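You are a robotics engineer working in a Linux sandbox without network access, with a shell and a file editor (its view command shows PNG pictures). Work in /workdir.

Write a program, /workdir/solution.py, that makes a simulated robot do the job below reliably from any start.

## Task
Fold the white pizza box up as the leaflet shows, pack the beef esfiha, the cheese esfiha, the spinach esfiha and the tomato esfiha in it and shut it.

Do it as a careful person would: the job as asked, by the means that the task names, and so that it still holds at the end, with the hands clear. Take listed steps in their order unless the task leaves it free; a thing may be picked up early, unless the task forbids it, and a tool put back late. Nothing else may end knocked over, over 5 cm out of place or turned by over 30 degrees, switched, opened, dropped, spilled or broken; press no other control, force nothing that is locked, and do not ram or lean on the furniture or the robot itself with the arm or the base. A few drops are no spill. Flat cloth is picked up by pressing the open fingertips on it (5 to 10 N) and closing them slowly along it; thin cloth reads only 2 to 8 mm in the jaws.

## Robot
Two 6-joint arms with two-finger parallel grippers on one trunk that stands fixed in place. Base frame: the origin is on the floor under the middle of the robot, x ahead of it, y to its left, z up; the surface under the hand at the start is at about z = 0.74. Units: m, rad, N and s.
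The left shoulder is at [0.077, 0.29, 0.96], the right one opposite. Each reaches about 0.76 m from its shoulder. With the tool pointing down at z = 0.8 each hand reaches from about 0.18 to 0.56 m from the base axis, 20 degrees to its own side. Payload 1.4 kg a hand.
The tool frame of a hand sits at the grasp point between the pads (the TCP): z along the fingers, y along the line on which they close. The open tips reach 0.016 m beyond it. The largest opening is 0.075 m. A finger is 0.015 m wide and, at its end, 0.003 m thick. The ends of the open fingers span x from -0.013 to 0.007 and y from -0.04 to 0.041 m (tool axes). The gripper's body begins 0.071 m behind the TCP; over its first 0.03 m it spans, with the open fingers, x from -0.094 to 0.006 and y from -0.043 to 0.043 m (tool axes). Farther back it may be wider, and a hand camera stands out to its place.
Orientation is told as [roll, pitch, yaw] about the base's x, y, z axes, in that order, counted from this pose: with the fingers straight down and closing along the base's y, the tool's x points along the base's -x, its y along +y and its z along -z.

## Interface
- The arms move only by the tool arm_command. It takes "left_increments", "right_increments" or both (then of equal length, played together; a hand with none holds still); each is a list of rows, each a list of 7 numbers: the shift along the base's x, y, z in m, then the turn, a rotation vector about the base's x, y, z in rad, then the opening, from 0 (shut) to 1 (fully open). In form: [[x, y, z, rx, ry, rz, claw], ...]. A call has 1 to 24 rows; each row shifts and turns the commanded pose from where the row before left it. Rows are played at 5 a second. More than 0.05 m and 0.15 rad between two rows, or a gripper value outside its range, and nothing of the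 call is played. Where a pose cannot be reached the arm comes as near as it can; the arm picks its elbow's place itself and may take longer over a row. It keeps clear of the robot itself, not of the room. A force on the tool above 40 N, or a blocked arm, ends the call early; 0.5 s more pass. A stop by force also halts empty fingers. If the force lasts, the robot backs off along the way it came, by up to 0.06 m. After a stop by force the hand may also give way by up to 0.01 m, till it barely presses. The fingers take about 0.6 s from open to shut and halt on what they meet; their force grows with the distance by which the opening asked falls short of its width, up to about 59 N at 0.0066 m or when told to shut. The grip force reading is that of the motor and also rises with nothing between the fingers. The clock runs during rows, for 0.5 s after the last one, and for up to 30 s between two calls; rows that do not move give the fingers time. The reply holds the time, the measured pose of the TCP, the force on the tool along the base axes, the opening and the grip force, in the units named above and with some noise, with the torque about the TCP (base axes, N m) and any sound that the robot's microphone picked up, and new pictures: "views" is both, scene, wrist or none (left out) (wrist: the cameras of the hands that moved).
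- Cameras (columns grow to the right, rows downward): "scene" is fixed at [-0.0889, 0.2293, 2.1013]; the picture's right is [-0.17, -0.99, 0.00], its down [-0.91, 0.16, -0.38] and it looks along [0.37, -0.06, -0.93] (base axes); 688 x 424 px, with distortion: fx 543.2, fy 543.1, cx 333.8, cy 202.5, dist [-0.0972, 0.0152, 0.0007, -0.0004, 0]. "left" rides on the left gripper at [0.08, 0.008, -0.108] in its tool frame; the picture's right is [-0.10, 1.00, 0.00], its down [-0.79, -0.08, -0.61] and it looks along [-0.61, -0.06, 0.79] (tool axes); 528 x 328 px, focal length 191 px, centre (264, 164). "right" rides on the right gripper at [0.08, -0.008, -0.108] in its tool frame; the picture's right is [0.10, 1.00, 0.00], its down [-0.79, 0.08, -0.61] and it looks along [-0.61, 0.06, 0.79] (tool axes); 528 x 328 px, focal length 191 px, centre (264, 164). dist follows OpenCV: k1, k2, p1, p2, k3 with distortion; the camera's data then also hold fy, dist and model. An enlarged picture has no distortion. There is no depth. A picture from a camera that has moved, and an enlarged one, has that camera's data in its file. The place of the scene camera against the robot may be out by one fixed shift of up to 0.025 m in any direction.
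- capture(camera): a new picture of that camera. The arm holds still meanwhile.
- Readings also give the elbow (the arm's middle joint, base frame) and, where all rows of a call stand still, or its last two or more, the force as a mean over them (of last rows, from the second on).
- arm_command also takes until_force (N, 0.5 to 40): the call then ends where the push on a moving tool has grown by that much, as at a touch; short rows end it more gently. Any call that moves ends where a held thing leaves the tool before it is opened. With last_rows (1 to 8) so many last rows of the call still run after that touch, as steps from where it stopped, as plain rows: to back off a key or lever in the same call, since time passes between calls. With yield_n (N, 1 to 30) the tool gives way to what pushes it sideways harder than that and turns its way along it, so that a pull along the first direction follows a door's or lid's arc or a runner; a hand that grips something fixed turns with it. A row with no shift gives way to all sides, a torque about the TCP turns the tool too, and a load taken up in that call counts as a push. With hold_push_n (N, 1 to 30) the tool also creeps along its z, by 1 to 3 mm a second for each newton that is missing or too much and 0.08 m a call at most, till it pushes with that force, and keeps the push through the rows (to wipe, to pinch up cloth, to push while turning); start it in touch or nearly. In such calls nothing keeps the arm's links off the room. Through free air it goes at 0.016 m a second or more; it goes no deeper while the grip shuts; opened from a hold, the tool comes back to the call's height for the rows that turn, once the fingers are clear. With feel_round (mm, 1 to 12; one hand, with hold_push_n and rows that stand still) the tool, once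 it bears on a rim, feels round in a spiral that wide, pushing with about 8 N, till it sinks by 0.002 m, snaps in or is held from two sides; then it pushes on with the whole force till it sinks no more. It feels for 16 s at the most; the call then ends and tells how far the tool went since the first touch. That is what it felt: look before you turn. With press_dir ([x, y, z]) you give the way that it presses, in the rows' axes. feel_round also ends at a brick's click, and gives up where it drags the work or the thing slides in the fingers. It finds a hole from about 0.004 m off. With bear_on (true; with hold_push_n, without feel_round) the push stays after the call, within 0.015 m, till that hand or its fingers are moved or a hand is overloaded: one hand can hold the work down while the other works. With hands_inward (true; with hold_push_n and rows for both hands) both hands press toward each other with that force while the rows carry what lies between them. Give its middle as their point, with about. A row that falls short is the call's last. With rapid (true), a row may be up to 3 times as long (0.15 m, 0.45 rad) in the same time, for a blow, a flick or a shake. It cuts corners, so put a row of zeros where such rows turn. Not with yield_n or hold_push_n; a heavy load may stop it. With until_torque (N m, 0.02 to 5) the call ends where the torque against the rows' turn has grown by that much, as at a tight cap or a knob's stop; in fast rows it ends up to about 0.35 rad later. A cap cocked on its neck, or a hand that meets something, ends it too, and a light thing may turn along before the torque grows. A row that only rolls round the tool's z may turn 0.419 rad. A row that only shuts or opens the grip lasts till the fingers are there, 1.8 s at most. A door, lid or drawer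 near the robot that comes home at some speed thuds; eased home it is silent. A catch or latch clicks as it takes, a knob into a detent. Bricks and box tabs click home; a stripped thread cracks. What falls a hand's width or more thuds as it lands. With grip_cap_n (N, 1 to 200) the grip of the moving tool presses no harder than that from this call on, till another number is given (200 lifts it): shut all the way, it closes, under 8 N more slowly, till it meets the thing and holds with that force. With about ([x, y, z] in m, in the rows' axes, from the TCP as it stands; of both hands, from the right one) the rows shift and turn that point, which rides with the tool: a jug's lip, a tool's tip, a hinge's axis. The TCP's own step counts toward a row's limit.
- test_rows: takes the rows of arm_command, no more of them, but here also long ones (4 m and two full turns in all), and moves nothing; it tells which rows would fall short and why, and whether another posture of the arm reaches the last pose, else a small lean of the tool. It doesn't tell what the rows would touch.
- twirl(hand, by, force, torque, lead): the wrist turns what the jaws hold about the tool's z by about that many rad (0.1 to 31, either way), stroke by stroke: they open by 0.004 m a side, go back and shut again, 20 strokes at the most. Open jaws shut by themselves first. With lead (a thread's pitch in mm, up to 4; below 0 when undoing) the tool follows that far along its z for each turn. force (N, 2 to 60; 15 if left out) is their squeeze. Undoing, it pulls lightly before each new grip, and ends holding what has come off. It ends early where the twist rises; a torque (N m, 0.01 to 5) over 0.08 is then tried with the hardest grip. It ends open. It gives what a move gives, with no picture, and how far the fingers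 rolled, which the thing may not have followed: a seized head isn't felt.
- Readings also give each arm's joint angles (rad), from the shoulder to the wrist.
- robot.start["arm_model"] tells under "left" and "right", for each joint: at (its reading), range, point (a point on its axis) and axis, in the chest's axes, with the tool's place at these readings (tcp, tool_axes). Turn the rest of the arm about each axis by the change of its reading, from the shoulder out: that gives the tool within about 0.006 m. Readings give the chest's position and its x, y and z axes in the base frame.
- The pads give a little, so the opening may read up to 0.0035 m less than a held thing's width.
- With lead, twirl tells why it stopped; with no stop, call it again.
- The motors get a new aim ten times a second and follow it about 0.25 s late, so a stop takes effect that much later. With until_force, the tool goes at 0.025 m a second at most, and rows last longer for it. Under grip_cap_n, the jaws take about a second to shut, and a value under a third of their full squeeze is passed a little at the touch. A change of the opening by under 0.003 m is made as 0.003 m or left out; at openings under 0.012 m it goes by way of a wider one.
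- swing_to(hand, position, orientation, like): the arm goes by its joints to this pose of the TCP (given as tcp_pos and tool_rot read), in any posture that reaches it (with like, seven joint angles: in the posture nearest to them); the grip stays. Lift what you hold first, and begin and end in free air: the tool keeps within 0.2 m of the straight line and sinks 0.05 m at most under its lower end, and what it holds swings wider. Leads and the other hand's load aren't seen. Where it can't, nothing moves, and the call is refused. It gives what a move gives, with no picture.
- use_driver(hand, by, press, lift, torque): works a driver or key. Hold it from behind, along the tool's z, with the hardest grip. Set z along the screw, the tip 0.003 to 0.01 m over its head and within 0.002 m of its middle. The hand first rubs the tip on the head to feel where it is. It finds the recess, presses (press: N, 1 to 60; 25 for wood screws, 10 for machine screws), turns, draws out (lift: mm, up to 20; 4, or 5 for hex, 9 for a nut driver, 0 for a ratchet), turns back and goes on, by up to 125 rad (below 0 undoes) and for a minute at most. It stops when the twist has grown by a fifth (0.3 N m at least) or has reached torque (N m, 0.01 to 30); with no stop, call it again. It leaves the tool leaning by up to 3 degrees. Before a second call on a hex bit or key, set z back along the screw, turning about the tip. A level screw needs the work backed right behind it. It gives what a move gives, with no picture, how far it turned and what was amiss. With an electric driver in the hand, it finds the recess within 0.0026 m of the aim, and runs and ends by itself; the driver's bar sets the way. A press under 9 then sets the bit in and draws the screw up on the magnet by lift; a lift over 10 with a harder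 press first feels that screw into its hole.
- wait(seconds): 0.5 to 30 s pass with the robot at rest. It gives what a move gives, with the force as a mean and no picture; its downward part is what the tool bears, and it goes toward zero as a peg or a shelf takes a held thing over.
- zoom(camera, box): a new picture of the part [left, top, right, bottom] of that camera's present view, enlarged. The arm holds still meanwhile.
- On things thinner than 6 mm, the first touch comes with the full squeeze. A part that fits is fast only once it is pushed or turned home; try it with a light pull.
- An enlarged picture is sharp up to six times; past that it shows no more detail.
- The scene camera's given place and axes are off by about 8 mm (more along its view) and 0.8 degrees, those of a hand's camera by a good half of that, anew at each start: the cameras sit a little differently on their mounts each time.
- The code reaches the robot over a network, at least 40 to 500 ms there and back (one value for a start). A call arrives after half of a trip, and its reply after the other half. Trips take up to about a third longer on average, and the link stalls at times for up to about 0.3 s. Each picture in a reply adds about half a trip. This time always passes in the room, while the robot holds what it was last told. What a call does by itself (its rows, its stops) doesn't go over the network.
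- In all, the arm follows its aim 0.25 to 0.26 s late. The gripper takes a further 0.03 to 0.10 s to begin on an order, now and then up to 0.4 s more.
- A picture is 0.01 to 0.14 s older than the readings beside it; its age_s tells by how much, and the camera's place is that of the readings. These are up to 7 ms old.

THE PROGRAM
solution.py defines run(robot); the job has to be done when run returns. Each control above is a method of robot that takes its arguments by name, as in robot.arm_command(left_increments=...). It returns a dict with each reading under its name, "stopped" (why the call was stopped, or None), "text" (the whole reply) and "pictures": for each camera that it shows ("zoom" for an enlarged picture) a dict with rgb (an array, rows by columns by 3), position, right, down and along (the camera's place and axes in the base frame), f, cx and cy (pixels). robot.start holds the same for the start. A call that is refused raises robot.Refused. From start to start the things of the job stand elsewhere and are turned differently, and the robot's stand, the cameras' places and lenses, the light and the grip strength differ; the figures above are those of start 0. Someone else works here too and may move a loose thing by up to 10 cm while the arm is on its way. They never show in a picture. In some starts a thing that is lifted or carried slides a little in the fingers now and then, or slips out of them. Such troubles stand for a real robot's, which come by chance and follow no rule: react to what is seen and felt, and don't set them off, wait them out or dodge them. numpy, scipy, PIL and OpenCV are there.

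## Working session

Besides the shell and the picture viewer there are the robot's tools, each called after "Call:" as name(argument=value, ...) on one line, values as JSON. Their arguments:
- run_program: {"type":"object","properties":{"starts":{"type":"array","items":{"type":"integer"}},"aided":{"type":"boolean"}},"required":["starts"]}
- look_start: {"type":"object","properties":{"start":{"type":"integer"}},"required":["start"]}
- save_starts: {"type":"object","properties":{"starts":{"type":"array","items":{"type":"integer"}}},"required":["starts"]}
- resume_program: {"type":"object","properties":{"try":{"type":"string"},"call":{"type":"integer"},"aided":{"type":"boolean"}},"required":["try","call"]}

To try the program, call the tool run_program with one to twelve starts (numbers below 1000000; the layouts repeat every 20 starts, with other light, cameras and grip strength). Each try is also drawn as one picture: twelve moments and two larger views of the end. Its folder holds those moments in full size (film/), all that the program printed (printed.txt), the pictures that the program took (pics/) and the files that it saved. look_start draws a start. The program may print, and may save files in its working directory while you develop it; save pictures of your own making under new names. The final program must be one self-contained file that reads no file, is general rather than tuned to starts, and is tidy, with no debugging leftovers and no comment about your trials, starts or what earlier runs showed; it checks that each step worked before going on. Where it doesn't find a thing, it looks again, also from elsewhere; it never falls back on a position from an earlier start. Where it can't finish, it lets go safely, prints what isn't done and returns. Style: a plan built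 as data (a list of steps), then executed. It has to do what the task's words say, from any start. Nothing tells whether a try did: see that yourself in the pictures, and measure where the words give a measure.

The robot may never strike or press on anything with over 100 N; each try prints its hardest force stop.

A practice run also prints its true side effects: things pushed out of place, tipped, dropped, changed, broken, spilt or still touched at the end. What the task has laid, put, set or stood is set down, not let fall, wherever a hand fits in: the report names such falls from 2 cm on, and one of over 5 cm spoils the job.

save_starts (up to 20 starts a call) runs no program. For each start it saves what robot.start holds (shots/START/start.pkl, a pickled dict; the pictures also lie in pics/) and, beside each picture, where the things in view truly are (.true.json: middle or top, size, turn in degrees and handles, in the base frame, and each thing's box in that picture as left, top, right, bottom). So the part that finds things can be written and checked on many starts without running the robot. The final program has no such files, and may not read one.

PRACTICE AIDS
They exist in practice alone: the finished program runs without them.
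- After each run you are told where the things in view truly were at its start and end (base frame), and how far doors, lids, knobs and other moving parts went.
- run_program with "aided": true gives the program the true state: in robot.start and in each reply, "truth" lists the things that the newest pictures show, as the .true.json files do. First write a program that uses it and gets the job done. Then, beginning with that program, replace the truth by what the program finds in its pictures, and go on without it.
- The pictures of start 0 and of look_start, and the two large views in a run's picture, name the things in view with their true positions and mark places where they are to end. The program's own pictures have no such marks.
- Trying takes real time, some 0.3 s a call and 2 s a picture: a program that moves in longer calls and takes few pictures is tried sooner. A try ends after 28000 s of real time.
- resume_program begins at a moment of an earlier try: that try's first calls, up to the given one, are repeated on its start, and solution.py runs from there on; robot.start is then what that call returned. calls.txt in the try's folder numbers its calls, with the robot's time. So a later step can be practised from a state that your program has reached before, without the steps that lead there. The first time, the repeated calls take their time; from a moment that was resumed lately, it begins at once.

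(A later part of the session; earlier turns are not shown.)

Call:
run_program(starts=[200,201,202,203,204,205,206,207,208,209,210,211])

```text
start 200: the program ran to its end; ended at 1192 s after 622 calls; force stops 0; side effects: none; picture: runs/089_start200/film.png
truly, at the start (base frame, m): white pizza box middle [0.376, 0.246, 0.741], turned 3.0 degrees; beef esfiha middle [0.319, -0.226, 0.752], turned -78.0 degrees; white pizza box inside top [0.376, 0.248, 0.743], turned 3.0 degrees; cheese esfiha middle [0.374, -0.156, 0.752], turned -8.0 degrees; spinach esfiha middle [0.452, -0.197, 0.752], turned 62.0 degrees; tomato esfiha middle [0.506, -0.127, 0.752], turned 132.0 degrees; white pizza box inner wall middle [0.384, 0.071, 0.741], turned to 0.0 degrees (shut 90.0, open 0.0); white pizza box wall top middle [0.382, 0.098, 0.741], turned to -0.0 degrees (shut 90.0, open 0.0); esfiha tray middle [0.413, -0.177, 0.744], turned -78.0 degrees; white pizza box left front ear middle [0.266, 0.119, 0.741], turned to -0.0 degrees (shut 90.0, open 0.0); white pizza box front wall middle [0.381, 0.126, 0.741], turned to -0.0 degrees (shut 90.0, open 0.0); white pizza box left side middle [0.26, 0.241, 0.741], turned to 0.0 degrees (shut 90.0, open 0.0); white pizza box right front ear middle [0.497, 0.129, 0.741], turned to -0.0 degrees (shut 90.0, open 0.0); white pizza box right side middle [0.491, 0.251, 0.741], turned to 0.0 degrees (shut 90.0, open 0.0); white pizza box left back ear middle [0.255, 0.361, 0.741], turned to 0.0 degrees (shut 90.0, open 0.0); white pizza box back wall middle [0.37, 0.367, 0.741], turned to -0.0 degrees (shut 90.0, open 0.0)
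truly, at the end (base frame, m): white pizza box middle [0.376, 0.052, 0.741], turned -8.0 degrees; white pizza box inside top [0.376, 0.053, 0.743], turned -8.0 degrees; white pizza box left lid wing middle [0.29, 0.067, 0.767], turned to 89.1 degrees (shut 90.0, open 0.0); white pizza box back wall middle [0.389, 0.148, 0.766], turned to 88.8 degrees (shut 90.0, open 0.0); white pizza box left side middle [0.285, 0.064, 0.766], turned to 89.5 degrees (shut 90.0, open 0.0); white pizza box lid middle [0.377, 0.058, 0.786], turned to 93.1 degrees (shut 90.0, open 0.0); white pizza box right back ear middle [0.453, 0.135, 0.766], turned to 91.4 degrees (shut 90.0, open 0.0); white pizza box wall top middle [0.364, -0.041, 0.79], turned to 80.0 degrees (shut 90.0, open 0.0); white pizza box right lid wing middle [0.462, 0.043, 0.767], turned to 91.7 degrees (shut 90.0, open 0.0); white pizza box inner wall middle [0.364, -0.037, 0.767], turned to 99.0 degrees (shut 90.0, open 0.0); white pizza box right side middle [0.467, 0.039, 0.766], turned to 89.5 degrees (shut 90.0, open 0.0); white pizza box front wall middle [0.363, -0.044, 0.766], turned to 89.5 degrees (shut 90.0, open 0.0); white pizza box right front ear middle [0.425, -0.049, 0.766], turned to 89.6 degrees (shut 90.0, open 0.0); esfiha tray middle [0.413, -0.177, 0.744], turned -78.0 degrees
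truly, parts that move: white pizza box inner wall turns from 90 (shut) to 0 (open) degrees: 0 at the start, 0 to 108.7 on the way, 99 at the end; white pizza box wall top turns from 90 (shut) to 0 (open) degrees: -0 at the start, -0.3 to 97.4 on the way, 80 at the end; white pizza box left front ear turns from 90 (shut) to 0 (open) degrees: -0 at the start, -27.9 to 160.7 on the way, 89.6 at the end; white pizza box front wall turns from 90 (shut) to 0 (open) degrees: -0 at the start, -1.6 to 90.6 on the way, 89.5 at the end; white pizza box left side turns from 90 (shut) to 0 (open) degrees: 0 at the start, 0 to 146.6 on the way, 89.5 at the end; white pizza box right front ear turns from 90 (shut) to 0 (open) degrees: -0 at the start, -27.9 to 155.7 on the way, 89.6 at the end; white pizza box right side turns from 90 (shut) to 0 (open) degrees: 0 at the start, 0 to 146.7 on the way, 89.5 at the end; white pizza box left back ear turns from 90 (shut) to 0 (open) degrees: 0 at the start, -27.9 to 161.2 on the way, 90 at the end
The box is folded, packed and shut.

start 201: the program ran to its end; ended at 1340 s after 655 calls; force stops 0; side effects: none; picture: runs/089_start201/film.png
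truly, at the start (base frame, m): white pizza box middle [0.283, 0.127, 0.741], turned 0.0 degrees; beef esfiha middle [0.278, -0.182, 0.752], turned -150.0 degrees; white pizza box inside top [0.283, 0.129, 0.743], turned 0.0 degrees; cheese esfiha middle [0.36, -0.213, 0.752], turned -80.0 degrees; spinach esfiha middle [0.345, -0.3, 0.752], turned -10.0 degrees; tomato esfiha middle [0.427, -0.331, 0.752], turned 60.0 degrees; white pizza box front wall middle [0.283, 0.007, 0.741], turned to -0.0 degrees (shut 90.0, open 0.0); white pizza box wall top middle [0.282, -0.021, 0.741], turned to -0.0 degrees (shut 90.0, open 0.0); white pizza box inner wall middle [0.282, -0.048, 0.741], turned to 0.0 degrees (shut 90.0, open 0.0); white pizza box left front ear middle [0.167, 0.005, 0.741], turned to -0.0 degrees (shut 90.0, open 0.0); white pizza box right front ear middle [0.398, 0.004, 0.741], turned to -0.0 degrees (shut 90.0, open 0.0); white pizza box left side middle [0.167, 0.128, 0.741], turned to 0.0 degrees (shut 90.0, open 0.0); white pizza box right side middle [0.399, 0.127, 0.741], turned to 0.0 degrees (shut 90.0, open 0.0); esfiha tray middle [0.352, -0.257, 0.744], turned -150.0 degrees; white pizza box back wall middle [0.284, 0.248, 0.741], turned to -0.0 degrees (shut 90.0, open 0.0); white pizza box left back ear middle [0.168, 0.248, 0.741], turned to 0.0 degrees (shut 90.0, open 0.0)
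truly, at the end (base frame, m): white pizza box middle [0.388, 0.044, 0.741], turned 4.0 degrees; white pizza box inside top [0.388, 0.046, 0.743], turned 4.0 degrees; white pizza box back wall middle [0.381, 0.141, 0.766], turned to 88.9 degrees (shut 90.0, open 0.0); white pizza box left lid wing middle [0.301, 0.041, 0.767], turned to 90.0 degrees (shut 90.0, open 0.0); white pizza box left side middle [0.297, 0.037, 0.766], turned to 89.5 degrees (shut 90.0, open 0.0); white pizza box lid middle [0.388, 0.05, 0.786], turned to 93.1 degrees (shut 90.0, open 0.0); white pizza box right back ear middle [0.446, 0.141, 0.766], turned to 91.1 degrees (shut 90.0, open 0.0); esfiha tray middle [0.352, -0.257, 0.744], turned -150.0 degrees; white pizza box wall top middle [0.395, -0.049, 0.79], turned to 80.5 degrees (shut 90.0, open 0.0); white pizza box right side middle [0.48, 0.051, 0.766], turned to 89.5 degrees (shut 90.0, open 0.0); white pizza box lid flap middle [0.394, -0.041, 0.763], turned to 86.9 degrees (shut 90.0, open 0.0); white pizza box inner wall middle [0.395, -0.045, 0.767], turned to 98.5 degrees (shut 90.0, open 0.0); white pizza box front wall middle [0.395, -0.052, 0.766], turned to 89.5 degrees (shut 90.0, open 0.0); white pizza box right front ear middle [0.457, -0.044, 0.766], turned to 89.6 degrees (shut 90.0, open 0.0)
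truly, parts that move: white pizza box front wall turns from 90 (shut) to 0 (open) degrees: -0 at the start, -0.1 to 90.6 on the way, 89.5 at the end; white pizza box wall top turns from 90 (shut) to 0 (open) degrees: -0 at the start, -0.3 to 97.5 on the way, 80.5 at the end; white pizza box inner wall turns from 90 (shut) to 0 (open) degrees: 0 at the start, 0 to 109.9 on the way, 98.5 at the end; white pizza box left front ear turns from 90 (shut) to 0 (open) degrees: -0 at the start, -28.4 to 157.6 on the way, 89.6 at the end; white pizza box right front ear turns from 90 (shut) to 0 (open) degrees: -0 at the start, -28.7 to 150.6 on the way, 89.6 at the end; white pizza box left side turns from 90 (shut) to 0 (open) degrees: 0 at the start, 0 to 146.9 on the way, 89.5 at the end; white pizza box right side turns from 90 (shut) to 0 (open) degrees: 0 at the start, 0 to 146.9 on the way, 89.5 at the end; white pizza box back wall turns from 90 (shut) to 0 (open) degrees: -0 at the start, -1.6 to 90.5 on the way, 88.9 at the end
The box is folded, packed and shut.

start 202: the program ran to its end; ended at 1271 s after 635 calls; force stops 0; side effects: none; picture: runs/089_start202/film.png
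truly, at the start (base frame, m): white pizza box middle [0.276, 0.16, 0.741], turned 9.0 degrees; beef esfiha middle [0.431, -0.145, 0.752], turned 109.0 degrees; white pizza box inside top [0.276, 0.161, 0.743], turned 9.0 degrees; cheese esfiha middle [0.385, -0.22, 0.752], turned 179.0 degrees; spinach esfiha middle [0.302, -0.19, 0.752], turned -111.0 degrees; tomato esfiha middle [0.256, -0.265, 0.752], turned -41.0 degrees; white pizza box front wall middle [0.296, 0.041, 0.741], turned to -0.0 degrees (shut 90.0, open 0.0); white pizza box wall top middle [0.3, 0.014, 0.741], turned to -0.0 degrees (shut 90.0, open 0.0); white pizza box inner wall middle [0.305, -0.013, 0.741], turned to 0.0 degrees (shut 90.0, open 0.0); white pizza box right front ear middle [0.41, 0.058, 0.741], turned to -0.0 degrees (shut 90.0, open 0.0); esfiha tray middle [0.344, -0.205, 0.744], turned 109.0 degrees; white pizza box right side middle [0.39, 0.179, 0.741], turned to 0.0 degrees (shut 90.0, open 0.0); white pizza box left front ear middle [0.182, 0.02, 0.741], turned to -0.0 degrees (shut 90.0, open 0.0); white pizza box back wall middle [0.256, 0.279, 0.741], turned to -0.0 degrees (shut 90.0, open 0.0); white pizza box right back ear middle [0.37, 0.297, 0.741], turned to 0.0 degrees (shut 90.0, open 0.0); pizza box leaflet middle [0.646, -0.038, 0.873], turned -92.0 degrees
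truly, at the end (base frame, m): white pizza box middle [0.36, 0.058, 0.741], turned -7.0 degrees; white pizza box inside top [0.36, 0.06, 0.743], turned -7.0 degrees; white pizza box left lid wing middle [0.274, 0.072, 0.769], turned to 90.9 degrees (shut 90.0, open 0.0); white pizza box back wall middle [0.371, 0.155, 0.766], turned to 87.6 degrees (shut 90.0, open 0.0); white pizza box lid middle [0.36, 0.065, 0.788], turned to 93.3 degrees (shut 90.0, open 0.0); white pizza box left side middle [0.269, 0.069, 0.766], turned to 89.5 degrees (shut 90.0, open 0.0); white pizza box right back ear middle [0.435, 0.143, 0.766], turned to 91.3 degrees (shut 90.0, open 0.0); white pizza box wall top middle [0.349, -0.035, 0.79], turned to 81.0 degrees (shut 90.0, open 0.0); white pizza box lid flap middle [0.35, -0.027, 0.767], turned to 86.5 degrees (shut 90.0, open 0.0); white pizza box inner wall middle [0.349, -0.031, 0.767], turned to 98.1 degrees (shut 90.0, open 0.0); white pizza box right side middle [0.451, 0.047, 0.766], turned to 89.5 degrees (shut 90.0, open 0.0); white pizza box front wall middle [0.348, -0.038, 0.766], turned to 89.5 degrees (shut 90.0, open 0.0); esfiha tray middle [0.343, -0.205, 0.744], turned 109.0 degrees; white pizza box right front ear middle [0.411, -0.042, 0.766], turned to 89.6 degrees (shut 90.0, open 0.0)
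truly, parts that move: white pizza box front wall turns from 90 (shut) to 0 (open) degrees: -0 at the start, -3.1 to 90.6 on the way, 89.5 at the end; white pizza box wall top turns from 90 (shut) to 0 (open) degrees: -0 at the start, -0.1 to 97.5 on the way, 81 at the end; white pizza box inner wall turns from 90 (shut) to 0 (open) degrees: 0 at the start, 0 to 109.2 on the way, 98.1 at the end; white pizza box right front ear turns from 90 (shut) to 0 (open) degrees: -0 at the start, -29.9 to 153.7 on the way, 89.6 at the end; white pizza box right side turns from 90 (shut) to 0 (open) degrees: 0 at the start, 0 to 147.2 on the way, 89.5 at the end; white pizza box left front ear turns from 90 (shut) to 0 (open) degrees: -0 at the start, -28.4 to 159.2 on the way, 89.6 at the end; white pizza box back wall turns from 90 (shut) to 0 (open) degrees: -0 at the start, -0.8 to 90.5 on the way, 87.6 at the end; white pizza box right back ear turns from 90 (shut) to 0 (open) degrees: 0 at the start, -29.9 to 160.3 on the way, 91.3 at the end
The box is folded, packed and shut.

start 203: the program ran to its end; ended at 1219 s after 640 calls; force stops 0; side effects: none; picture: runs/089_start203/film.png
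truly, at the start (base frame, m): white pizza box middle [0.475, 0.131, 0.741], turned -1.0 degrees; beef esfiha middle [0.599, -0.154, 0.752], turned 107.0 degrees; white pizza box inside top [0.475, 0.133, 0.743], turned -1.0 degrees; cheese esfiha middle [0.55, -0.227, 0.752], turned 177.0 degrees; spinach esfiha middle [0.469, -0.193, 0.752], turned -113.0 degrees; tomato esfiha middle [0.42, -0.266, 0.752], turned -43.0 degrees; white pizza box left side middle [0.359, 0.133, 0.741], turned to 0.0 degrees (shut 90.0, open 0.0); white pizza box left front ear middle [0.357, 0.011, 0.741], turned to -0.0 degrees (shut 90.0, open 0.0); esfiha tray middle [0.51, -0.21, 0.744], turned 107.0 degrees; white pizza box inner wall middle [0.471, -0.044, 0.741], turned to 0.0 degrees (shut 90.0, open 0.0); white pizza box wall top middle [0.472, -0.017, 0.741], turned to -0.0 degrees (shut 90.0, open 0.0); white pizza box left back ear middle [0.362, 0.254, 0.741], turned to 0.0 degrees (shut 90.0, open 0.0); white pizza box front wall middle [0.472, 0.01, 0.741], turned to -0.0 degrees (shut 90.0, open 0.0); white pizza box back wall middle [0.478, 0.252, 0.741], turned to -0.0 degrees (shut 90.0, open 0.0); white pizza box right front ear middle [0.588, 0.006, 0.741], turned to -0.0 degrees (shut 90.0, open 0.0); white pizza box left lid wing middle [0.374, 0.373, 0.741], turned to 0.0 degrees (shut 90.0, open 0.0)
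truly, at the end (base frame, m): white pizza box middle [0.365, 0.092, 0.741], turned -2.0 degrees; white pizza box left back ear middle [0.303, 0.187, 0.766], turned to 89.5 degrees (shut 90.0, open 0.0); white pizza box back wall middle [0.368, 0.189, 0.766], turned to 88.4 degrees (shut 90.0, open 0.0); white pizza box left lid wing middle [0.278, 0.099, 0.767], turned to 91.3 degrees (shut 90.0, open 0.0); white pizza box left side middle [0.273, 0.095, 0.766], turned to 89.5 degrees (shut 90.0, open 0.0); white pizza box lid middle [0.365, 0.098, 0.786], turned to 93.7 degrees (shut 90.0, open 0.0); white pizza box right back ear middle [0.433, 0.182, 0.766], turned to 90.7 degrees (shut 90.0, open 0.0); white pizza box right lid wing middle [0.451, 0.092, 0.767], turned to 92.0 degrees (shut 90.0, open 0.0); white pizza box wall top middle [0.361, -0.002, 0.79], turned to 81.2 degrees (shut 90.0, open 0.0); white pizza box right side middle [0.456, 0.089, 0.766], turned to 89.5 degrees (shut 90.0, open 0.0); white pizza box inner wall middle [0.362, 0.002, 0.767], turned to 97.9 degrees (shut 90.0, open 0.0); white pizza box front wall middle [0.361, -0.005, 0.766], turned to 89.5 degrees (shut 90.0, open 0.0); white pizza box right front ear middle [0.424, -0.004, 0.766], turned to 89.6 degrees (shut 90.0, open 0.0); esfiha tray middle [0.51, -0.21, 0.744], turned 107.0 degrees
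truly, parts that move: white pizza box left side turns from 90 (shut) to 0 (open) degrees: 0 at the start, 0 to 145.5 on the way, 89.5 at the end; white pizza box left front ear turns from 90 (shut) to 0 (open) degrees: -0 at the start, -25.9 to 163.2 on the way, 89.6 at the end; white pizza box inner wall turns from 90 (shut) to 0 (open) degrees: 0 at the start, 0 to 99.3 on the way, 97.9 at the end; white pizza box wall top turns from 90 (shut) to 0 (open) degrees: -0 at the start, -0.3 to 96.9 on the way, 81.2 at the end; white pizza box left back ear turns from 90 (shut) to 0 (open) degrees: 0 at the start, -25.9 to 162.6 on the way, 89.5 at the end; white pizza box front wall turns from 90 (shut) to 0 (open) degrees: -0 at the start, -0.6 to 90.6 on the way, 89.5 at the end; white pizza box back wall turns from 90 (shut) to 0 (open) degrees: -0 at the start, -0.7 to 90.5 on the way, 88.4 at the end; white pizza box right front ear turns from 90 (shut) to 0 (open) degrees: -0 at the start, -26.1 to 150.6 on the way, 89.6 at the end
The box is folded, packed and shut.

start 204: the program ran to its end; ended at 1640 s after 826 calls; force stops 0; side effects: none; picture: runs/089_start204/film.png
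truly, at the start (base frame, m): white pizza box middle [0.304, 0.214, 0.741], turned -24.0 degrees; beef esfiha middle [0.242, -0.148, 0.752], turned -86.0 degrees; white pizza box inside top [0.305, 0.216, 0.743], turned -24.0 degrees; cheese esfiha middle [0.305, -0.087, 0.752], turned -16.0 degrees; spinach esfiha middle [0.377, -0.138, 0.752], turned 54.0 degrees; tomato esfiha middle [0.441, -0.077, 0.752], turned 124.0 degrees; white pizza box right side middle [0.41, 0.167, 0.741], turned to 0.0 degrees (shut 90.0, open 0.0); white pizza box right front ear middle [0.359, 0.055, 0.741], turned to -0.0 degrees (shut 90.0, open 0.0); white pizza box front wall middle [0.255, 0.104, 0.741], turned to -0.0 degrees (shut 90.0, open 0.0); white pizza box right back ear middle [0.458, 0.277, 0.741], turned to 0.0 degrees (shut 90.0, open 0.0); white pizza box back wall middle [0.353, 0.325, 0.741], turned to -0.0 degrees (shut 90.0, open 0.0); white pizza box wall top middle [0.244, 0.079, 0.741], turned to -0.0 degrees (shut 90.0, open 0.0); white pizza box inner wall middle [0.233, 0.054, 0.741], turned to 0.0 degrees (shut 90.0, open 0.0); white pizza box left side middle [0.198, 0.261, 0.741], turned to 0.0 degrees (shut 90.0, open 0.0); esfiha tray middle [0.341, -0.113, 0.744], turned -86.0 degrees; white pizza box left front ear middle [0.149, 0.15, 0.741], turned to -0.0 degrees (shut 90.0, open 0.0)
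truly, at the end (base frame, m): white pizza box middle [0.359, 0.083, 0.741], turned 11.0 degrees; white pizza box inside top [0.359, 0.085, 0.743], turned 11.0 degrees; white pizza box left back ear middle [0.277, 0.161, 0.766], turned to 91.5 degrees (shut 90.0, open 0.0); white pizza box back wall middle [0.34, 0.178, 0.766], turned to 88.8 degrees (shut 90.0, open 0.0); white pizza box left lid wing middle [0.273, 0.069, 0.767], turned to 89.1 degrees (shut 90.0, open 0.0); white pizza box left side middle [0.269, 0.065, 0.766], turned to 89.5 degrees (shut 90.0, open 0.0); white pizza box lid middle [0.358, 0.089, 0.786], turned to 93.2 degrees (shut 90.0, open 0.0); white pizza box wall top middle [0.377, -0.009, 0.79], turned to 79.5 degrees (shut 90.0, open 0.0); white pizza box left front ear middle [0.316, -0.021, 0.766], turned to 89.6 degrees (shut 90.0, open 0.0); white pizza box right side middle [0.449, 0.101, 0.766], turned to 89.5 degrees (shut 90.0, open 0.0); white pizza box lid flap middle [0.376, -0.001, 0.763], turned to 86.9 degrees (shut 90.0, open 0.0); white pizza box inner wall middle [0.376, -0.005, 0.767], turned to 99.5 degrees (shut 90.0, open 0.0); white pizza box front wall middle [0.378, -0.012, 0.766], turned to 89.5 degrees (shut 90.0, open 0.0); esfiha tray middle [0.341, -0.113, 0.744], turned -85.0 degrees
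truly, parts that move: white pizza box right side turns from 90 (shut) to 0 (open) degrees: 0 at the start, 0 to 146.1 on the way, 89.5 at the end; white pizza box right front ear turns from 90 (shut) to 0 (open) degrees: -0 at the start, -27.7 to 157.3 on the way, 89.6 at the end; white pizza box front wall turns from 90 (shut) to 0 (open) degrees: -0 at the start, -0.1 to 90.8 on the way, 89.5 at the end; white pizza box right back ear turns from 90 (shut) to 0 (open) degrees: 0 at the start, -27.7 to 157.5 on the way, 91.5 at the end; white pizza box back wall turns from 90 (shut) to 0 (open) degrees: -0 at the start, -1 to 90.5 on the way, 88.8 at the end; white pizza box wall top turns from 90 (shut) to 0 (open) degrees: -0 at the start, -0.4 to 97.5 on the way, 79.5 at the end; white pizza box inner wall turns from 90 (shut) to 0 (open) degrees: 0 at the start, 0 to 109.8 on the way, 99.5 at the end; white pizza box left side turns from 90 (shut) to 0 (open) degrees: 0 at the start, 0 to 146.7 on the way, 89.5 at the end
While trying to roll the front wall over the ears: the edge slipped off the finger.
While trying to roll the front wall over the ears: the edge slipped off the finger.
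While trying to roll the front wall over the ears: the edge slipped off the finger.
While trying to roll the front wall over the ears: the edge slipped off the finger.
While trying to fold in the flap: the box is not where it was.
The box is folded, packed and shut.

start 205: the program ran to its end; ended at 1240 s after 665 calls; force stops 2, the hardest at 40 N; side effects: none; picture: runs/089_start205/film.png
truly, at the start (base frame, m): white pizza box middle [0.507, 0.164, 0.741], turned -1.0 degrees; beef esfiha middle [0.556, -0.124, 0.752], turned 78.0 degrees; white pizza box inside top [0.507, 0.166, 0.743], turned -1.0 degrees; cheese esfiha middle [0.478, -0.165, 0.752], turned 148.0 degrees; spinach esfiha middle [0.423, -0.096, 0.752], turned -142.0 degrees; tomato esfiha middle [0.345, -0.137, 0.752], turned -72.0 degrees; white pizza box left side middle [0.391, 0.166, 0.741], turned to 0.0 degrees (shut 90.0, open 0.0); white pizza box left front ear middle [0.389, 0.044, 0.741], turned to -0.0 degrees (shut 90.0, open 0.0); esfiha tray middle [0.451, -0.131, 0.744], turned 78.0 degrees; white pizza box left back ear middle [0.394, 0.286, 0.741], turned to 0.0 degrees (shut 90.0, open 0.0); white pizza box front wall middle [0.505, 0.043, 0.741], turned to -0.0 degrees (shut 90.0, open 0.0); white pizza box wall top middle [0.504, 0.016, 0.741], turned to -0.0 degrees (shut 90.0, open 0.0); white pizza box inner wall middle [0.503, -0.011, 0.741], turned to 0.0 degrees (shut 90.0, open 0.0); white pizza box back wall middle [0.509, 0.285, 0.741], turned to -0.0 degrees (shut 90.0, open 0.0); white pizza box left lid wing middle [0.406, 0.405, 0.741], turned to 0.0 degrees (shut 90.0, open 0.0); white pizza box right side middle [0.623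, 0.161, 0.741], turned to 0.0 degrees (shut 90.0, open 0.0)
truly, at the end (base frame, m): white pizza box middle [0.375, 0.1, 0.741], turned -3.0 degrees; white pizza box left back ear middle [0.315, 0.197, 0.766], turned to 89.7 degrees (shut 90.0, open 0.0); white pizza box back wall middle [0.38, 0.197, 0.766], turned to 88.9 degrees (shut 90.0, open 0.0); white pizza box left lid wing middle [0.288, 0.108, 0.767], turned to 90.1 degrees (shut 90.0, open 0.0); white pizza box left side middle [0.283, 0.105, 0.766], turned to 89.5 degrees (shut 90.0, open 0.0); white pizza box lid middle [0.375, 0.106, 0.786], turned to 93.1 degrees (shut 90.0, open 0.0); white pizza box right back ear middle [0.445, 0.189, 0.766], turned to 91.4 degrees (shut 90.0, open 0.0); white pizza box right lid wing middle [0.461, 0.098, 0.767], turned to 91.7 degrees (shut 90.0, open 0.0); white pizza box wall top middle [0.369, 0.007, 0.79], turned to 80.0 degrees (shut 90.0, open 0.0); white pizza box right side middle [0.466, 0.095, 0.766], turned to 89.5 degrees (shut 90.0, open 0.0); white pizza box lid flap middle [0.369, 0.014, 0.763], turned to 86.9 degrees (shut 90.0, open 0.0); white pizza box inner wall middle [0.369, 0.01, 0.767], turned to 99.0 degrees (shut 90.0, open 0.0); white pizza box front wall middle [0.369, 0.003, 0.766], turned to 89.5 degrees (shut 90.0, open 0.0); white pizza box right front ear middle [0.431, 0.003, 0.766], turned to 89.6 degrees (shut 90.0, open 0.0); esfiha tray middle [0.451, -0.131, 0.744], turned 78.0 degrees
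truly, parts that move: white pizza box left side turns from 90 (shut) to 0 (open) degrees: 0 at the start, 0 to 146.6 on the way, 89.5 at the end; white pizza box left front ear turns from 90 (shut) to 0 (open) degrees: -0 at the start, -27.9 to 158.1 on the way, 89.6 at the end; white pizza box left back ear turns from 90 (shut) to 0 (open) degrees: 0 at the start, -27.9 to 162.9 on the way, 89.7 at the end; white pizza box front wall turns from 90 (shut) to 0 (open) degrees: -0 at the start, -2.8 to 90.6 on the way, 89.5 at the end; white pizza box wall top turns from 90 (shut) to 0 (open) degrees: -0 at the start, -0.4 to 97.1 on the way, 80 at the end; white pizza box inner wall turns from 90 (shut) to 0 (open) degrees: 0 at the start, 0 to 111 on the way, 99 at the end; white pizza box back wall turns from 90 (shut) to 0 (open) degrees: -0 at the start, -1.4 to 90.5 on the way, 88.9 at the end; white pizza box left lid wing turns from 90 (shut) to 0 (open) degrees: 0 at the start, 0 to 163.4 on the way, 90.1 at the end
The box is folded, packed and shut.

start 206: the program ran to its end; ended at 1386 s after 705 calls; force stops 0; side effects: none; picture: runs/089_start206/film.png
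truly, at the start (base frame, m): white pizza box middle [0.512, 0.13, 0.741], turned 9.0 degrees; beef esfiha middle [0.42, -0.204, 0.752], turned -97.0 degrees; white pizza box inside top [0.512, 0.131, 0.743], turned 9.0 degrees; cheese esfiha middle [0.495, -0.157, 0.752], turned -27.0 degrees; spinach esfiha middle [0.555, -0.221, 0.752], turned 43.0 degrees; tomato esfiha middle [0.63, -0.174, 0.752], turned 113.0 degrees; white pizza box left side middle [0.398, 0.112, 0.741], turned to 0.0 degrees (shut 90.0, open 0.0); white pizza box left front ear middle [0.417, -0.009, 0.741], turned to -0.0 degrees (shut 90.0, open 0.0); white pizza box left back ear middle [0.379, 0.23, 0.741], turned to 0.0 degrees (shut 90.0, open 0.0); white pizza box front wall middle [0.531, 0.01, 0.741], turned to -0.0 degrees (shut 90.0, open 0.0); white pizza box back wall middle [0.493, 0.249, 0.741], turned to -0.0 degrees (shut 90.0, open 0.0); white pizza box wall top middle [0.535, -0.017, 0.741], turned to -0.0 degrees (shut 90.0, open 0.0); white pizza box left lid wing middle [0.37, 0.35, 0.741], turned to 0.0 degrees (shut 90.0, open 0.0); white pizza box inner wall middle [0.539, -0.043, 0.741], turned to 0.0 degrees (shut 90.0, open 0.0); white pizza box lid middle [0.475, 0.363, 0.741], turned to 0.0 degrees (shut 90.0, open 0.0); white pizza box right side middle [0.626, 0.148, 0.741], turned to 0.0 degrees (shut 90.0, open 0.0)
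truly, at the end (base frame, m): white pizza box middle [0.354, 0.096, 0.741], turned 0.0 degrees; white pizza box back wall middle [0.353, 0.193, 0.766], turned to 89.0 degrees (shut 90.0, open 0.0); white pizza box left lid wing middle [0.267, 0.098, 0.767], turned to 89.6 degrees (shut 90.0, open 0.0); white pizza box left side middle [0.263, 0.095, 0.766], turned to 91.3 degrees (shut 90.0, open 0.0); white pizza box lid middle [0.354, 0.101, 0.786], turned to 93.0 degrees (shut 90.0, open 0.0); white pizza box right back ear middle [0.418, 0.19, 0.766], turned to 89.5 degrees (shut 90.0, open 0.0); white pizza box wall top middle [0.354, 0.002, 0.79], turned to 80.3 degrees (shut 90.0, open 0.0); white pizza box left front ear middle [0.293, 0.002, 0.765], turned to 89.6 degrees (shut 90.0, open 0.0); white pizza box right lid wing middle [0.439, 0.1, 0.767], turned to 94.5 degrees (shut 90.0, open 0.0); white pizza box inner wall middle [0.354, 0.006, 0.767], turned to 98.8 degrees (shut 90.0, open 0.0); white pizza box right side middle [0.445, 0.096, 0.766], turned to 89.4 degrees (shut 90.0, open 0.0); white pizza box front wall middle [0.354, -0.001, 0.766], turned to 89.5 degrees (shut 90.0, open 0.0); white pizza box right front ear middle [0.417, 0.003, 0.766], turned to 89.6 degrees (shut 90.0, open 0.0); esfiha tray middle [0.525, -0.189, 0.744], turned -97.0 degrees
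truly, parts that move: white pizza box left side turns from 90 (shut) to 0 (open) degrees: 0 at the start, 0 to 145 on the way, 91.3 at the end; white pizza box left front ear turns from 90 (shut) to 0 (open) degrees: -0 at the start, -24.7 to 157.4 on the way, 89.6 at the end; white pizza box left back ear turns from 90 (shut) to 0 (open) degrees: 0 at the start, -24.6 to 163.2 on the way, 90.4 at the end; white pizza box front wall turns from 90 (shut) to 0 (open) degrees: -0 at the start, -0.1 to 90.6 on the way, 89.5 at the end; white pizza box back wall turns from 90 (shut) to 0 (open) degrees: -0 at the start, -0.6 to 90.5 on the way, 89 at the end; white pizza box wall top turns from 90 (shut) to 0 (open) degrees: -0 at the start, -0.2 to 97.4 on the way, 80.3 at the end; white pizza box left lid wing turns from 90 (shut) to 0 (open) degrees: 0 at the start, 0 to 161.7 on the way, 89.6 at the end; white pizza box inner wall turns from 90 (shut) to 0 (open) degrees: 0 at the start, -0.1 to 110.3 on the way, 98.8 at the end
While trying to roll the front wall over the ears: the edge slipped off the finger.
While trying to roll the front wall over the ears: the edge slipped off the finger.
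The box is folded, packed and shut.

start 207: the program ran to its end; ended at 1218 s after 642 calls; force stops 0; side effects: none; picture: runs/089_start207/film.png
truly, at the start (base frame, m): white pizza box middle [0.377, 0.209, 0.741], turned -1.0 degrees; beef esfiha middle [0.501, -0.133, 0.752], turned 68.0 degrees; white pizza box inside top [0.377, 0.211, 0.743], turned -1.0 degrees; cheese esfiha middle [0.417, -0.159, 0.752], turned 138.0 degrees; spinach esfiha middle [0.376, -0.081, 0.752], turned -152.0 degrees; tomato esfiha middle [0.291, -0.107, 0.752], turned -82.0 degrees; esfiha tray middle [0.396, -0.12, 0.744], turned 68.0 degrees; white pizza box left front ear middle [0.259, 0.089, 0.741], turned to -0.0 degrees (shut 90.0, open 0.0); white pizza box left side middle [0.261, 0.211, 0.741], turned to 0.0 degrees (shut 90.0, open 0.0); white pizza box front wall middle [0.375, 0.088, 0.741], turned to -0.0 degrees (shut 90.0, open 0.0); white pizza box wall top middle [0.374, 0.061, 0.741], turned to -0.0 degrees (shut 90.0, open 0.0); white pizza box inner wall middle [0.374, 0.034, 0.741], turned to 0.0 degrees (shut 90.0, open 0.0); white pizza box right front ear middle [0.49, 0.085, 0.741], turned to -0.0 degrees (shut 90.0, open 0.0); white pizza box left back ear middle [0.264, 0.332, 0.741], turned to 0.0 degrees (shut 90.0, open 0.0); white pizza box right side middle [0.493, 0.207, 0.741], turned to 0.0 degrees (shut 90.0, open 0.0); white pizza box back wall middle [0.379, 0.33, 0.741], turned to -0.0 degrees (shut 90.0, open 0.0)
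truly, at the end (base frame, m): white pizza box middle [0.383, 0.121, 0.741], turned -1.0 degrees; white pizza box inside top [0.383, 0.123, 0.743], turned -1.0 degrees; white pizza box left back ear middle [0.319, 0.215, 0.766], turned to 89.5 degrees (shut 90.0, open 0.0); white pizza box back wall middle [0.384, 0.218, 0.766], turned to 89.0 degrees (shut 90.0, open 0.0); white pizza box left lid wing middle [0.296, 0.125, 0.768], turned to 91.5 degrees (shut 90.0, open 0.0); white pizza box left side middle [0.291, 0.122, 0.766], turned to 89.4 degrees (shut 90.0, open 0.0); white pizza box lid middle [0.383, 0.127, 0.786], turned to 92.9 degrees (shut 90.0, open 0.0); white pizza box right back ear middle [0.449, 0.213, 0.766], turned to 91.1 degrees (shut 90.0, open 0.0); white pizza box right lid wing middle [0.469, 0.123, 0.768], turned to 93.2 degrees (shut 90.0, open 0.0); white pizza box wall top middle [0.382, 0.028, 0.79], turned to 79.8 degrees (shut 90.0, open 0.0); white pizza box right side middle [0.474, 0.12, 0.766], turned to 89.5 degrees (shut 90.0, open 0.0); white pizza box inner wall middle [0.382, 0.031, 0.767], turned to 99.2 degrees (shut 90.0, open 0.0); white pizza box front wall middle [0.382, 0.024, 0.766], turned to 89.5 degrees (shut 90.0, open 0.0); white pizza box right front ear middle [0.444, 0.027, 0.766], turned to 89.6 degrees (shut 90.0, open 0.0); esfiha tray middle [0.397, -0.12, 0.744], turned 68.0 degrees
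truly, parts that move: white pizza box left front ear turns from 90 (shut) to 0 (open) degrees: -0 at the start, -27.9 to 159.9 on the way, 89.6 at the end; white pizza box left side turns from 90 (shut) to 0 (open) degrees: 0 at the start, 0 to 146.6 on the way, 89.4 at the end; white pizza box front wall turns from 90 (shut) to 0 (open) degrees: -0 at the start, -1.2 to 90.6 on the way, 89.5 at the end; white pizza box wall top turns from 90 (shut) to 0 (open) degrees: -0 at the start, -0.3 to 97.3 on the way, 79.8 at the end; white pizza box inner wall turns from 90 (shut) to 0 (open) degrees: 0 at the start, 0 to 109.4 on the way, 99.2 at the end; white pizza box right front ear turns from 90 (shut) to 0 (open) degrees: -0 at the start, -28 to 156.8 on the way, 89.6 at the end; white pizza box left back ear turns from 90 (shut) to 0 (open) degrees: 0 at the start, -27.9 to 163.2 on the way, 89.5 at the end; white pizza box right side turns from 90 (shut) to 0 (open) degrees: 0 at the start, 0 to 146.8 on the way, 89.5 at the end
The box is folded, packed and shut.

start 208: the program ran to its end; ended at 1259 s after 627 calls; force stops 0; side effects: none; picture: runs/089_start208/film.png
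truly, at the start (base frame, m): white pizza box middle [0.457, 0.051, 0.741], turned 19.0 degrees; beef esfiha middle [0.513, -0.221, 0.752], turned 120.0 degrees; white pizza box inside top [0.457, 0.052, 0.743], turned 19.0 degrees; cheese esfiha middle [0.483, -0.304, 0.752], turned -170.0 degrees; spinach esfiha middle [0.396, -0.29, 0.752], turned -100.0 degrees; tomato esfiha middle [0.365, -0.372, 0.752], turned -30.0 degrees; white pizza box left side middle [0.348, 0.012, 0.741], turned to 0.0 degrees (shut 90.0, open 0.0); white pizza box left back ear middle [0.309, 0.126, 0.741], turned to 0.0 degrees (shut 90.0, open 0.0); white pizza box left front ear middle [0.389, -0.103, 0.741], turned to -0.0 degrees (shut 90.0, open 0.0); white pizza box back wall middle [0.418, 0.165, 0.741], turned to -0.0 degrees (shut 90.0, open 0.0); white pizza box left lid wing middle [0.278, 0.242, 0.741], turned to 0.0 degrees (shut 90.0, open 0.0); white pizza box front wall middle [0.497, -0.063, 0.741], turned to -0.0 degrees (shut 90.0, open 0.0); white pizza box wall top middle [0.506, -0.089, 0.741], turned to -0.0 degrees (shut 90.0, open 0.0); white pizza box lid middle [0.379, 0.274, 0.741], turned to 0.0 degrees (shut 90.0, open 0.0); white pizza box inner wall middle [0.515, -0.115, 0.741], turned to 0.0 degrees (shut 90.0, open 0.0); white pizza box right side middle [0.567, 0.089, 0.741], turned to 0.0 degrees (shut 90.0, open 0.0)
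truly, at the end (base frame, m): white pizza box middle [0.379, 0.048, 0.741], turned -9.0 degrees; white pizza box inside top [0.379, 0.049, 0.743], turned -9.0 degrees; white pizza box left lid wing middle [0.293, 0.064, 0.767], turned to 89.8 degrees (shut 90.0, open 0.0); white pizza box back wall middle [0.394, 0.144, 0.766], turned to 88.7 degrees (shut 90.0, open 0.0); white pizza box left side middle [0.288, 0.061, 0.766], turned to 89.5 degrees (shut 90.0, open 0.0); white pizza box lid middle [0.38, 0.054, 0.786], turned to 93.3 degrees (shut 90.0, open 0.0); white pizza box right back ear middle [0.457, 0.13, 0.766], turned to 91.1 degrees (shut 90.0, open 0.0); white pizza box wall top middle [0.365, -0.045, 0.79], turned to 80.1 degrees (shut 90.0, open 0.0); white pizza box lid flap middle [0.366, -0.037, 0.763], turned to 86.7 degrees (shut 90.0, open 0.0); white pizza box inner wall middle [0.366, -0.041, 0.767], turned to 98.9 degrees (shut 90.0, open 0.0); esfiha tray middle [0.439, -0.297, 0.744], turned 120.0 degrees; white pizza box right side middle [0.47, 0.034, 0.766], turned to 89.5 degrees (shut 90.0, open 0.0); white pizza box front wall middle [0.365, -0.048, 0.766], turned to 89.5 degrees (shut 90.0, open 0.0); white pizza box right front ear middle [0.427, -0.054, 0.766], turned to 89.6 degrees (shut 90.0, open 0.0)
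truly, parts that move: white pizza box left side turns from 90 (shut) to 0 (open) degrees: 0 at the start, 0 to 144.9 on the way, 89.5 at the end; white pizza box left back ear turns from 90 (shut) to 0 (open) degrees: 0 at the start, -24.4 to 163.3 on the way, 91 at the end; white pizza box left front ear turns from 90 (shut) to 0 (open) degrees: -0 at the start, -24.4 to 157.5 on the way, 89.6 at the end; white pizza box back wall turns from 90 (shut) to 0 (open) degrees: -0 at the start, -0.5 to 90.5 on the way, 88.7 at the end; white pizza box left lid wing turns from 90 (shut) to 0 (open) degrees: 0 at the start, 0 to 161.8 on the way, 89.8 at the end; white pizza box front wall turns from 90 (shut) to 0 (open) degrees: -0 at the start, -0.7 to 90.6 on the way, 89.5 at the end; white pizza box wall top turns from 90 (shut) to 0 (open) degrees: -0 at the start, -0.3 to 97.3 on the way, 80.1 at the end; white pizza box lid turns from 90 (shut) to 0 (open) degrees: 0 at the start, -0.2 to 93.3 on the way, 93.3 at the end
The box is folded, packed and shut.

start 209: the program ran to its end; ended at 1185 s after 633 calls; force stops 0; side effects: none; picture: runs/089_start209/film.png
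truly, at the start (base frame, m): white pizza box middle [0.387, 0.103, 0.741], turned -14.0 degrees; beef esfiha middle [0.379, -0.26, 0.752], turned -77.0 degrees; white pizza box inside top [0.387, 0.105, 0.743], turned -14.0 degrees; cheese esfiha middle [0.433, -0.19, 0.752], turned -7.0 degrees; spinach esfiha middle [0.512, -0.229, 0.752], turned 63.0 degrees; tomato esfiha middle [0.565, -0.159, 0.752], turned 133.0 degrees; white pizza box left side middle [0.275, 0.131, 0.741], turned to 0.0 degrees (shut 90.0, open 0.0); white pizza box left front ear middle [0.245, 0.012, 0.741], turned to -0.0 degrees (shut 90.0, open 0.0); white pizza box front wall middle [0.358, -0.014, 0.741], turned to -0.0 degrees (shut 90.0, open 0.0); white pizza box wall top middle [0.351, -0.041, 0.741], turned to -0.0 degrees (shut 90.0, open 0.0); white pizza box inner wall middle [0.345, -0.067, 0.741], turned to 0.0 degrees (shut 90.0, open 0.0); white pizza box left back ear middle [0.304, 0.248, 0.741], turned to 0.0 degrees (shut 90.0, open 0.0); white pizza box back wall middle [0.416, 0.22, 0.741], turned to -0.0 degrees (shut 90.0, open 0.0); white pizza box right side middle [0.499, 0.075, 0.741], turned to 0.0 degrees (shut 90.0, open 0.0); white pizza box right front ear middle [0.47, -0.043, 0.741], turned to -0.0 degrees (shut 90.0, open 0.0); white pizza box right back ear middle [0.528, 0.192, 0.741], turned to 0.0 degrees (shut 90.0, open 0.0)
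truly, at the end (base frame, m): white pizza box middle [0.38, 0.05, 0.741], turned -8.0 degrees; white pizza box inside top [0.38, 0.052, 0.743], turned -8.0 degrees; white pizza box left lid wing middle [0.295, 0.066, 0.767], turned to 91.0 degrees (shut 90.0, open 0.0); white pizza box back wall middle [0.394, 0.146, 0.766], turned to 88.6 degrees (shut 90.0, open 0.0); white pizza box left side middle [0.289, 0.063, 0.766], turned to 89.5 degrees (shut 90.0, open 0.0); white pizza box lid middle [0.381, 0.056, 0.786], turned to 93.4 degrees (shut 90.0, open 0.0); white pizza box right back ear middle [0.457, 0.132, 0.766], turned to 91.1 degrees (shut 90.0, open 0.0); white pizza box wall top middle [0.367, -0.043, 0.79], turned to 80.8 degrees (shut 90.0, open 0.0); white pizza box lid flap middle [0.368, -0.035, 0.763], turned to 86.6 degrees (shut 90.0, open 0.0); white pizza box inner wall middle [0.367, -0.039, 0.767], turned to 98.2 degrees (shut 90.0, open 0.0); white pizza box right side middle [0.471, 0.037, 0.766], turned to 89.5 degrees (shut 90.0, open 0.0); white pizza box front wall middle [0.366, -0.046, 0.766], turned to 89.5 degrees (shut 90.0, open 0.0); white pizza box right front ear middle [0.429, -0.052, 0.766], turned to 89.6 degrees (shut 90.0, open 0.0); esfiha tray middle [0.472, -0.209, 0.744], turned -77.0 degrees
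truly, parts that move: white pizza box left side turns from 90 (shut) to 0 (open) degrees: 0 at the start, 0 to 146.1 on the way, 89.5 at the end; white pizza box left front ear turns from 90 (shut) to 0 (open) degrees: -0 at the start, -27.8 to 160.5 on the way, 89.6 at the end; white pizza box front wall turns from 90 (shut) to 0 (open) degrees: -0 at the start, -0.6 to 90.7 on the way, 89.5 at the end; white pizza box wall top turns from 90 (shut) to 0 (open) degrees: -0 at the start, -0.3 to 97.4 on the way, 80.8 at the end; white pizza box inner wall turns from 90 (shut) to 0 (open) degrees: 0 at the start, 0 to 108.8 on the way, 98.2 at the end; white pizza box left back ear turns from 90 (shut) to 0 (open) degrees: 0 at the start, -27.8 to 163.7 on the way, 90.2 at the end; white pizza box back wall turns from 90 (shut) to 0 (open) degrees: -0 at the start, -1.8 to 90.5 on the way, 88.6 at the end; white pizza box right side turns from 90 (shut) to 0 (open) degrees: 0 at the start, 0 to 144.6 on the way, 89.5 at the end
The box is folded, packed and shut.

start 210: the program ran to its end; ended at 1221 s after 657 calls; force stops 0; side effects: none; picture: runs/089_start210/film.png
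truly, at the start (base frame, m): white pizza box middle [0.51, 0.199, 0.741], turned 18.0 degrees; beef esfiha middle [0.468, -0.176, 0.752], turned -85.0 degrees; white pizza box inside top [0.51, 0.201, 0.743], turned 18.0 degrees; cheese esfiha middle [0.531, -0.115, 0.752], turned -15.0 degrees; spinach esfiha middle [0.604, -0.165, 0.752], turned 55.0 degrees; tomato esfiha middle [0.667, -0.104, 0.752], turned 125.0 degrees; white pizza box left side middle [0.4, 0.164, 0.741], turned to 0.0 degrees (shut 90.0, open 0.0); white pizza box left front ear middle [0.438, 0.047, 0.741], turned to -0.0 degrees (shut 90.0, open 0.0); white pizza box left back ear middle [0.364, 0.278, 0.741], turned to 0.0 degrees (shut 90.0, open 0.0); white pizza box front wall middle [0.547, 0.084, 0.741], turned to -0.0 degrees (shut 90.0, open 0.0); white pizza box wall top middle [0.556, 0.058, 0.741], turned to -0.0 degrees (shut 90.0, open 0.0); white pizza box inner wall middle [0.564, 0.033, 0.741], turned to 0.0 degrees (shut 90.0, open 0.0); white pizza box back wall middle [0.473, 0.314, 0.741], turned to -0.0 degrees (shut 90.0, open 0.0); white pizza box left lid wing middle [0.336, 0.395, 0.741], turned to 0.0 degrees (shut 90.0, open 0.0); white pizza box right side middle [0.62, 0.235, 0.741], turned to 0.0 degrees (shut 90.0, open 0.0); white pizza box right front ear middle [0.658, 0.118, 0.741], turned to -0.0 degrees (shut 90.0, open 0.0)
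truly, at the end (base frame, m): white pizza box middle [0.41, 0.057, 0.741], turned -6.0 degrees; white pizza box inside top [0.41, 0.059, 0.743], turned -6.0 degrees; white pizza box left lid wing middle [0.324, 0.069, 0.767], turned to 91.3 degrees (shut 90.0, open 0.0); white pizza box left side middle [0.318, 0.066, 0.766], turned to 89.5 degrees (shut 90.0, open 0.0); white pizza box back wall middle [0.419, 0.154, 0.766], turned to 88.5 degrees (shut 90.0, open 0.0); white pizza box lid middle [0.41, 0.063, 0.786], turned to 93.6 degrees (shut 90.0, open 0.0); white pizza box right back ear middle [0.483, 0.143, 0.766], turned to 91.0 degrees (shut 90.0, open 0.0); white pizza box wall top middle [0.4, -0.036, 0.79], turned to 79.9 degrees (shut 90.0, open 0.0); white pizza box inner wall middle [0.401, -0.032, 0.767], turned to 99.1 degrees (shut 90.0, open 0.0); white pizza box lid flap middle [0.401, -0.028, 0.763], turned to 86.4 degrees (shut 90.0, open 0.0); white pizza box right side middle [0.501, 0.048, 0.766], turned to 89.5 degrees (shut 90.0, open 0.0); white pizza box front wall middle [0.4, -0.039, 0.766], turned to 89.5 degrees (shut 90.0, open 0.0); white pizza box right front ear middle [0.463, -0.042, 0.766], turned to 89.6 degrees (shut 90.0, open 0.0)
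truly, parts that move: white pizza box left side turns from 90 (shut) to 0 (open) degrees: 0 at the start, 0 to 145.7 on the way, 89.5 at the end; white pizza box left front ear turns from 90 (shut) to 0 (open) degrees: -0 at the start, -26.6 to 161.2 on the way, 89.6 at the end; white pizza box left back ear turns from 90 (shut) to 0 (open) degrees: 0 at the start, -26.5 to 163.5 on the way, 89.5 at the end; white pizza box front wall turns from 90 (shut) to 0 (open) degrees: -0 at the start, -0.8 to 90.6 on the way, 89.5 at the end; white pizza box wall top turns from 90 (shut) to 0 (open) degrees: -0 at the start, -0.6 to 97.4 on the way, 79.9 at the end; white pizza box inner wall turns from 90 (shut) to 0 (open) degrees: 0 at the start, 0 to 109.6 on the way, 99.1 at the end; white pizza box back wall turns from 90 (shut) to 0 (open) degrees: -0 at the start, -2 to 90.5 on the way, 88.5 at the end; white pizza box left lid wing turns from 90 (shut) to 0 (open) degrees: 0 at the start, 0 to 165.1 on the way, 91.3 at the end
The box is folded, packed and shut.

start 211: the program ran to its end; ended at 1130 s after 600 calls; force stops 0; side effects: none; picture: runs/089_start211/film.png
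truly, at the start (base frame, m): white pizza box middle [0.484, 0.151, 0.741], turned -15.0 degrees; beef esfiha middle [0.411, -0.235, 0.752], turned -76.0 degrees; white pizza box inside top [0.484, 0.153, 0.743], turned -15.0 degrees; cheese esfiha middle [0.464, -0.165, 0.752], turned -6.0 degrees; spinach esfiha middle [0.544, -0.203, 0.752], turned 64.0 degrees; tomato esfiha middle [0.596, -0.133, 0.752], turned 134.0 degrees; white pizza box left front ear middle [0.341, 0.062, 0.741], turned to -0.0 degrees (shut 90.0, open 0.0); white pizza box left side middle [0.372, 0.18, 0.741], turned to 0.0 degrees (shut 90.0, open 0.0); white pizza box front wall middle [0.454, 0.034, 0.741], turned to -0.0 degrees (shut 90.0, open 0.0); white pizza box wall top middle [0.447, 0.008, 0.741], turned to -0.0 degrees (shut 90.0, open 0.0); white pizza box inner wall middle [0.44, -0.019, 0.741], turned to 0.0 degrees (shut 90.0, open 0.0); white pizza box left back ear middle [0.403, 0.296, 0.741], turned to 0.0 degrees (shut 90.0, open 0.0); white pizza box right front ear middle [0.565, 0.003, 0.741], turned to -0.0 degrees (shut 90.0, open 0.0); white pizza box back wall middle [0.514, 0.268, 0.741], turned to -0.0 degrees (shut 90.0, open 0.0); white pizza box right side middle [0.596, 0.122, 0.741], turned to 0.0 degrees (shut 90.0, open 0.0); esfiha tray middle [0.504, -0.184, 0.744], turned -76.0 degrees
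truly, at the end (base frame, m): white pizza box middle [0.373, 0.047, 0.741], turned -10.0 degrees; white pizza box left lid wing middle [0.287, 0.064, 0.767], turned to 87.8 degrees (shut 90.0, open 0.0); white pizza box back wall middle [0.389, 0.142, 0.766], turned to 89.9 degrees (shut 90.0, open 0.0); white pizza box left side middle [0.283, 0.062, 0.766], turned to 89.5 degrees (shut 90.0, open 0.0); white pizza box lid middle [0.374, 0.052, 0.786], turned to 92.1 degrees (shut 90.0, open 0.0); white pizza box right back ear middle [0.452, 0.127, 0.766], turned to 92.7 degrees (shut 90.0, open 0.0); white pizza box wall top middle [0.358, -0.045, 0.79], turned to 80.1 degrees (shut 90.0, open 0.0); white pizza box left front ear middle [0.296, -0.034, 0.766], turned to 89.6 degrees (shut 90.0, open 0.0); white pizza box right lid wing middle [0.458, 0.035, 0.767], turned to 92.7 degrees (shut 90.0, open 0.0); white pizza box inner wall middle [0.358, -0.041, 0.767], turned to 98.9 degrees (shut 90.0, open 0.0); white pizza box right side middle [0.464, 0.032, 0.766], turned to 89.5 degrees (shut 90.0, open 0.0); white pizza box front wall middle [0.357, -0.048, 0.766], turned to 89.5 degrees (shut 90.0, open 0.0); white pizza box right front ear middle [0.419, -0.055, 0.766], turned to 89.6 degrees (shut 90.0, open 0.0); esfiha tray middle [0.504, -0.184, 0.744], turned -76.0 degrees
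truly, parts that move: white pizza box left front ear turns from 90 (shut) to 0 (open) degrees: -0 at the start, -28.4 to 156.9 on the way, 89.6 at the end; white pizza box left side turns from 90 (shut) to 0 (open) degrees: 0 at the start, 0 to 146.9 on the way, 89.5 at the end; white pizza box front wall turns from 90 (shut) to 0 (open) degrees: -0 at the start, -2.4 to 90.7 on the way, 89.5 at the end; white pizza box wall top turns from 90 (shut) to 0 (open) degrees: -0 at the start, -0.3 to 97.3 on the way, 80.1 at the end; white pizza box inner wall turns from 90 (shut) to 0 (open) degrees: 0 at the start, 0 to 108.9 on the way, 98.9 at the end; white pizza box left back ear turns from 90 (shut) to 0 (open) degrees: 0 at the start, -28.4 to 163.3 on the way, 91.2 at the end; white pizza box right front ear turns from 90 (shut) to 0 (open) degrees: -0 at the start, -27.2 to 152 on the way, 89.6 at the end; white pizza box back wall turns from 90 (shut) to 0 (open) degrees: -0 at the start, -0.4 to 90.5 on the way, 89.9 at the end
The box is folded, packed and shut.
```

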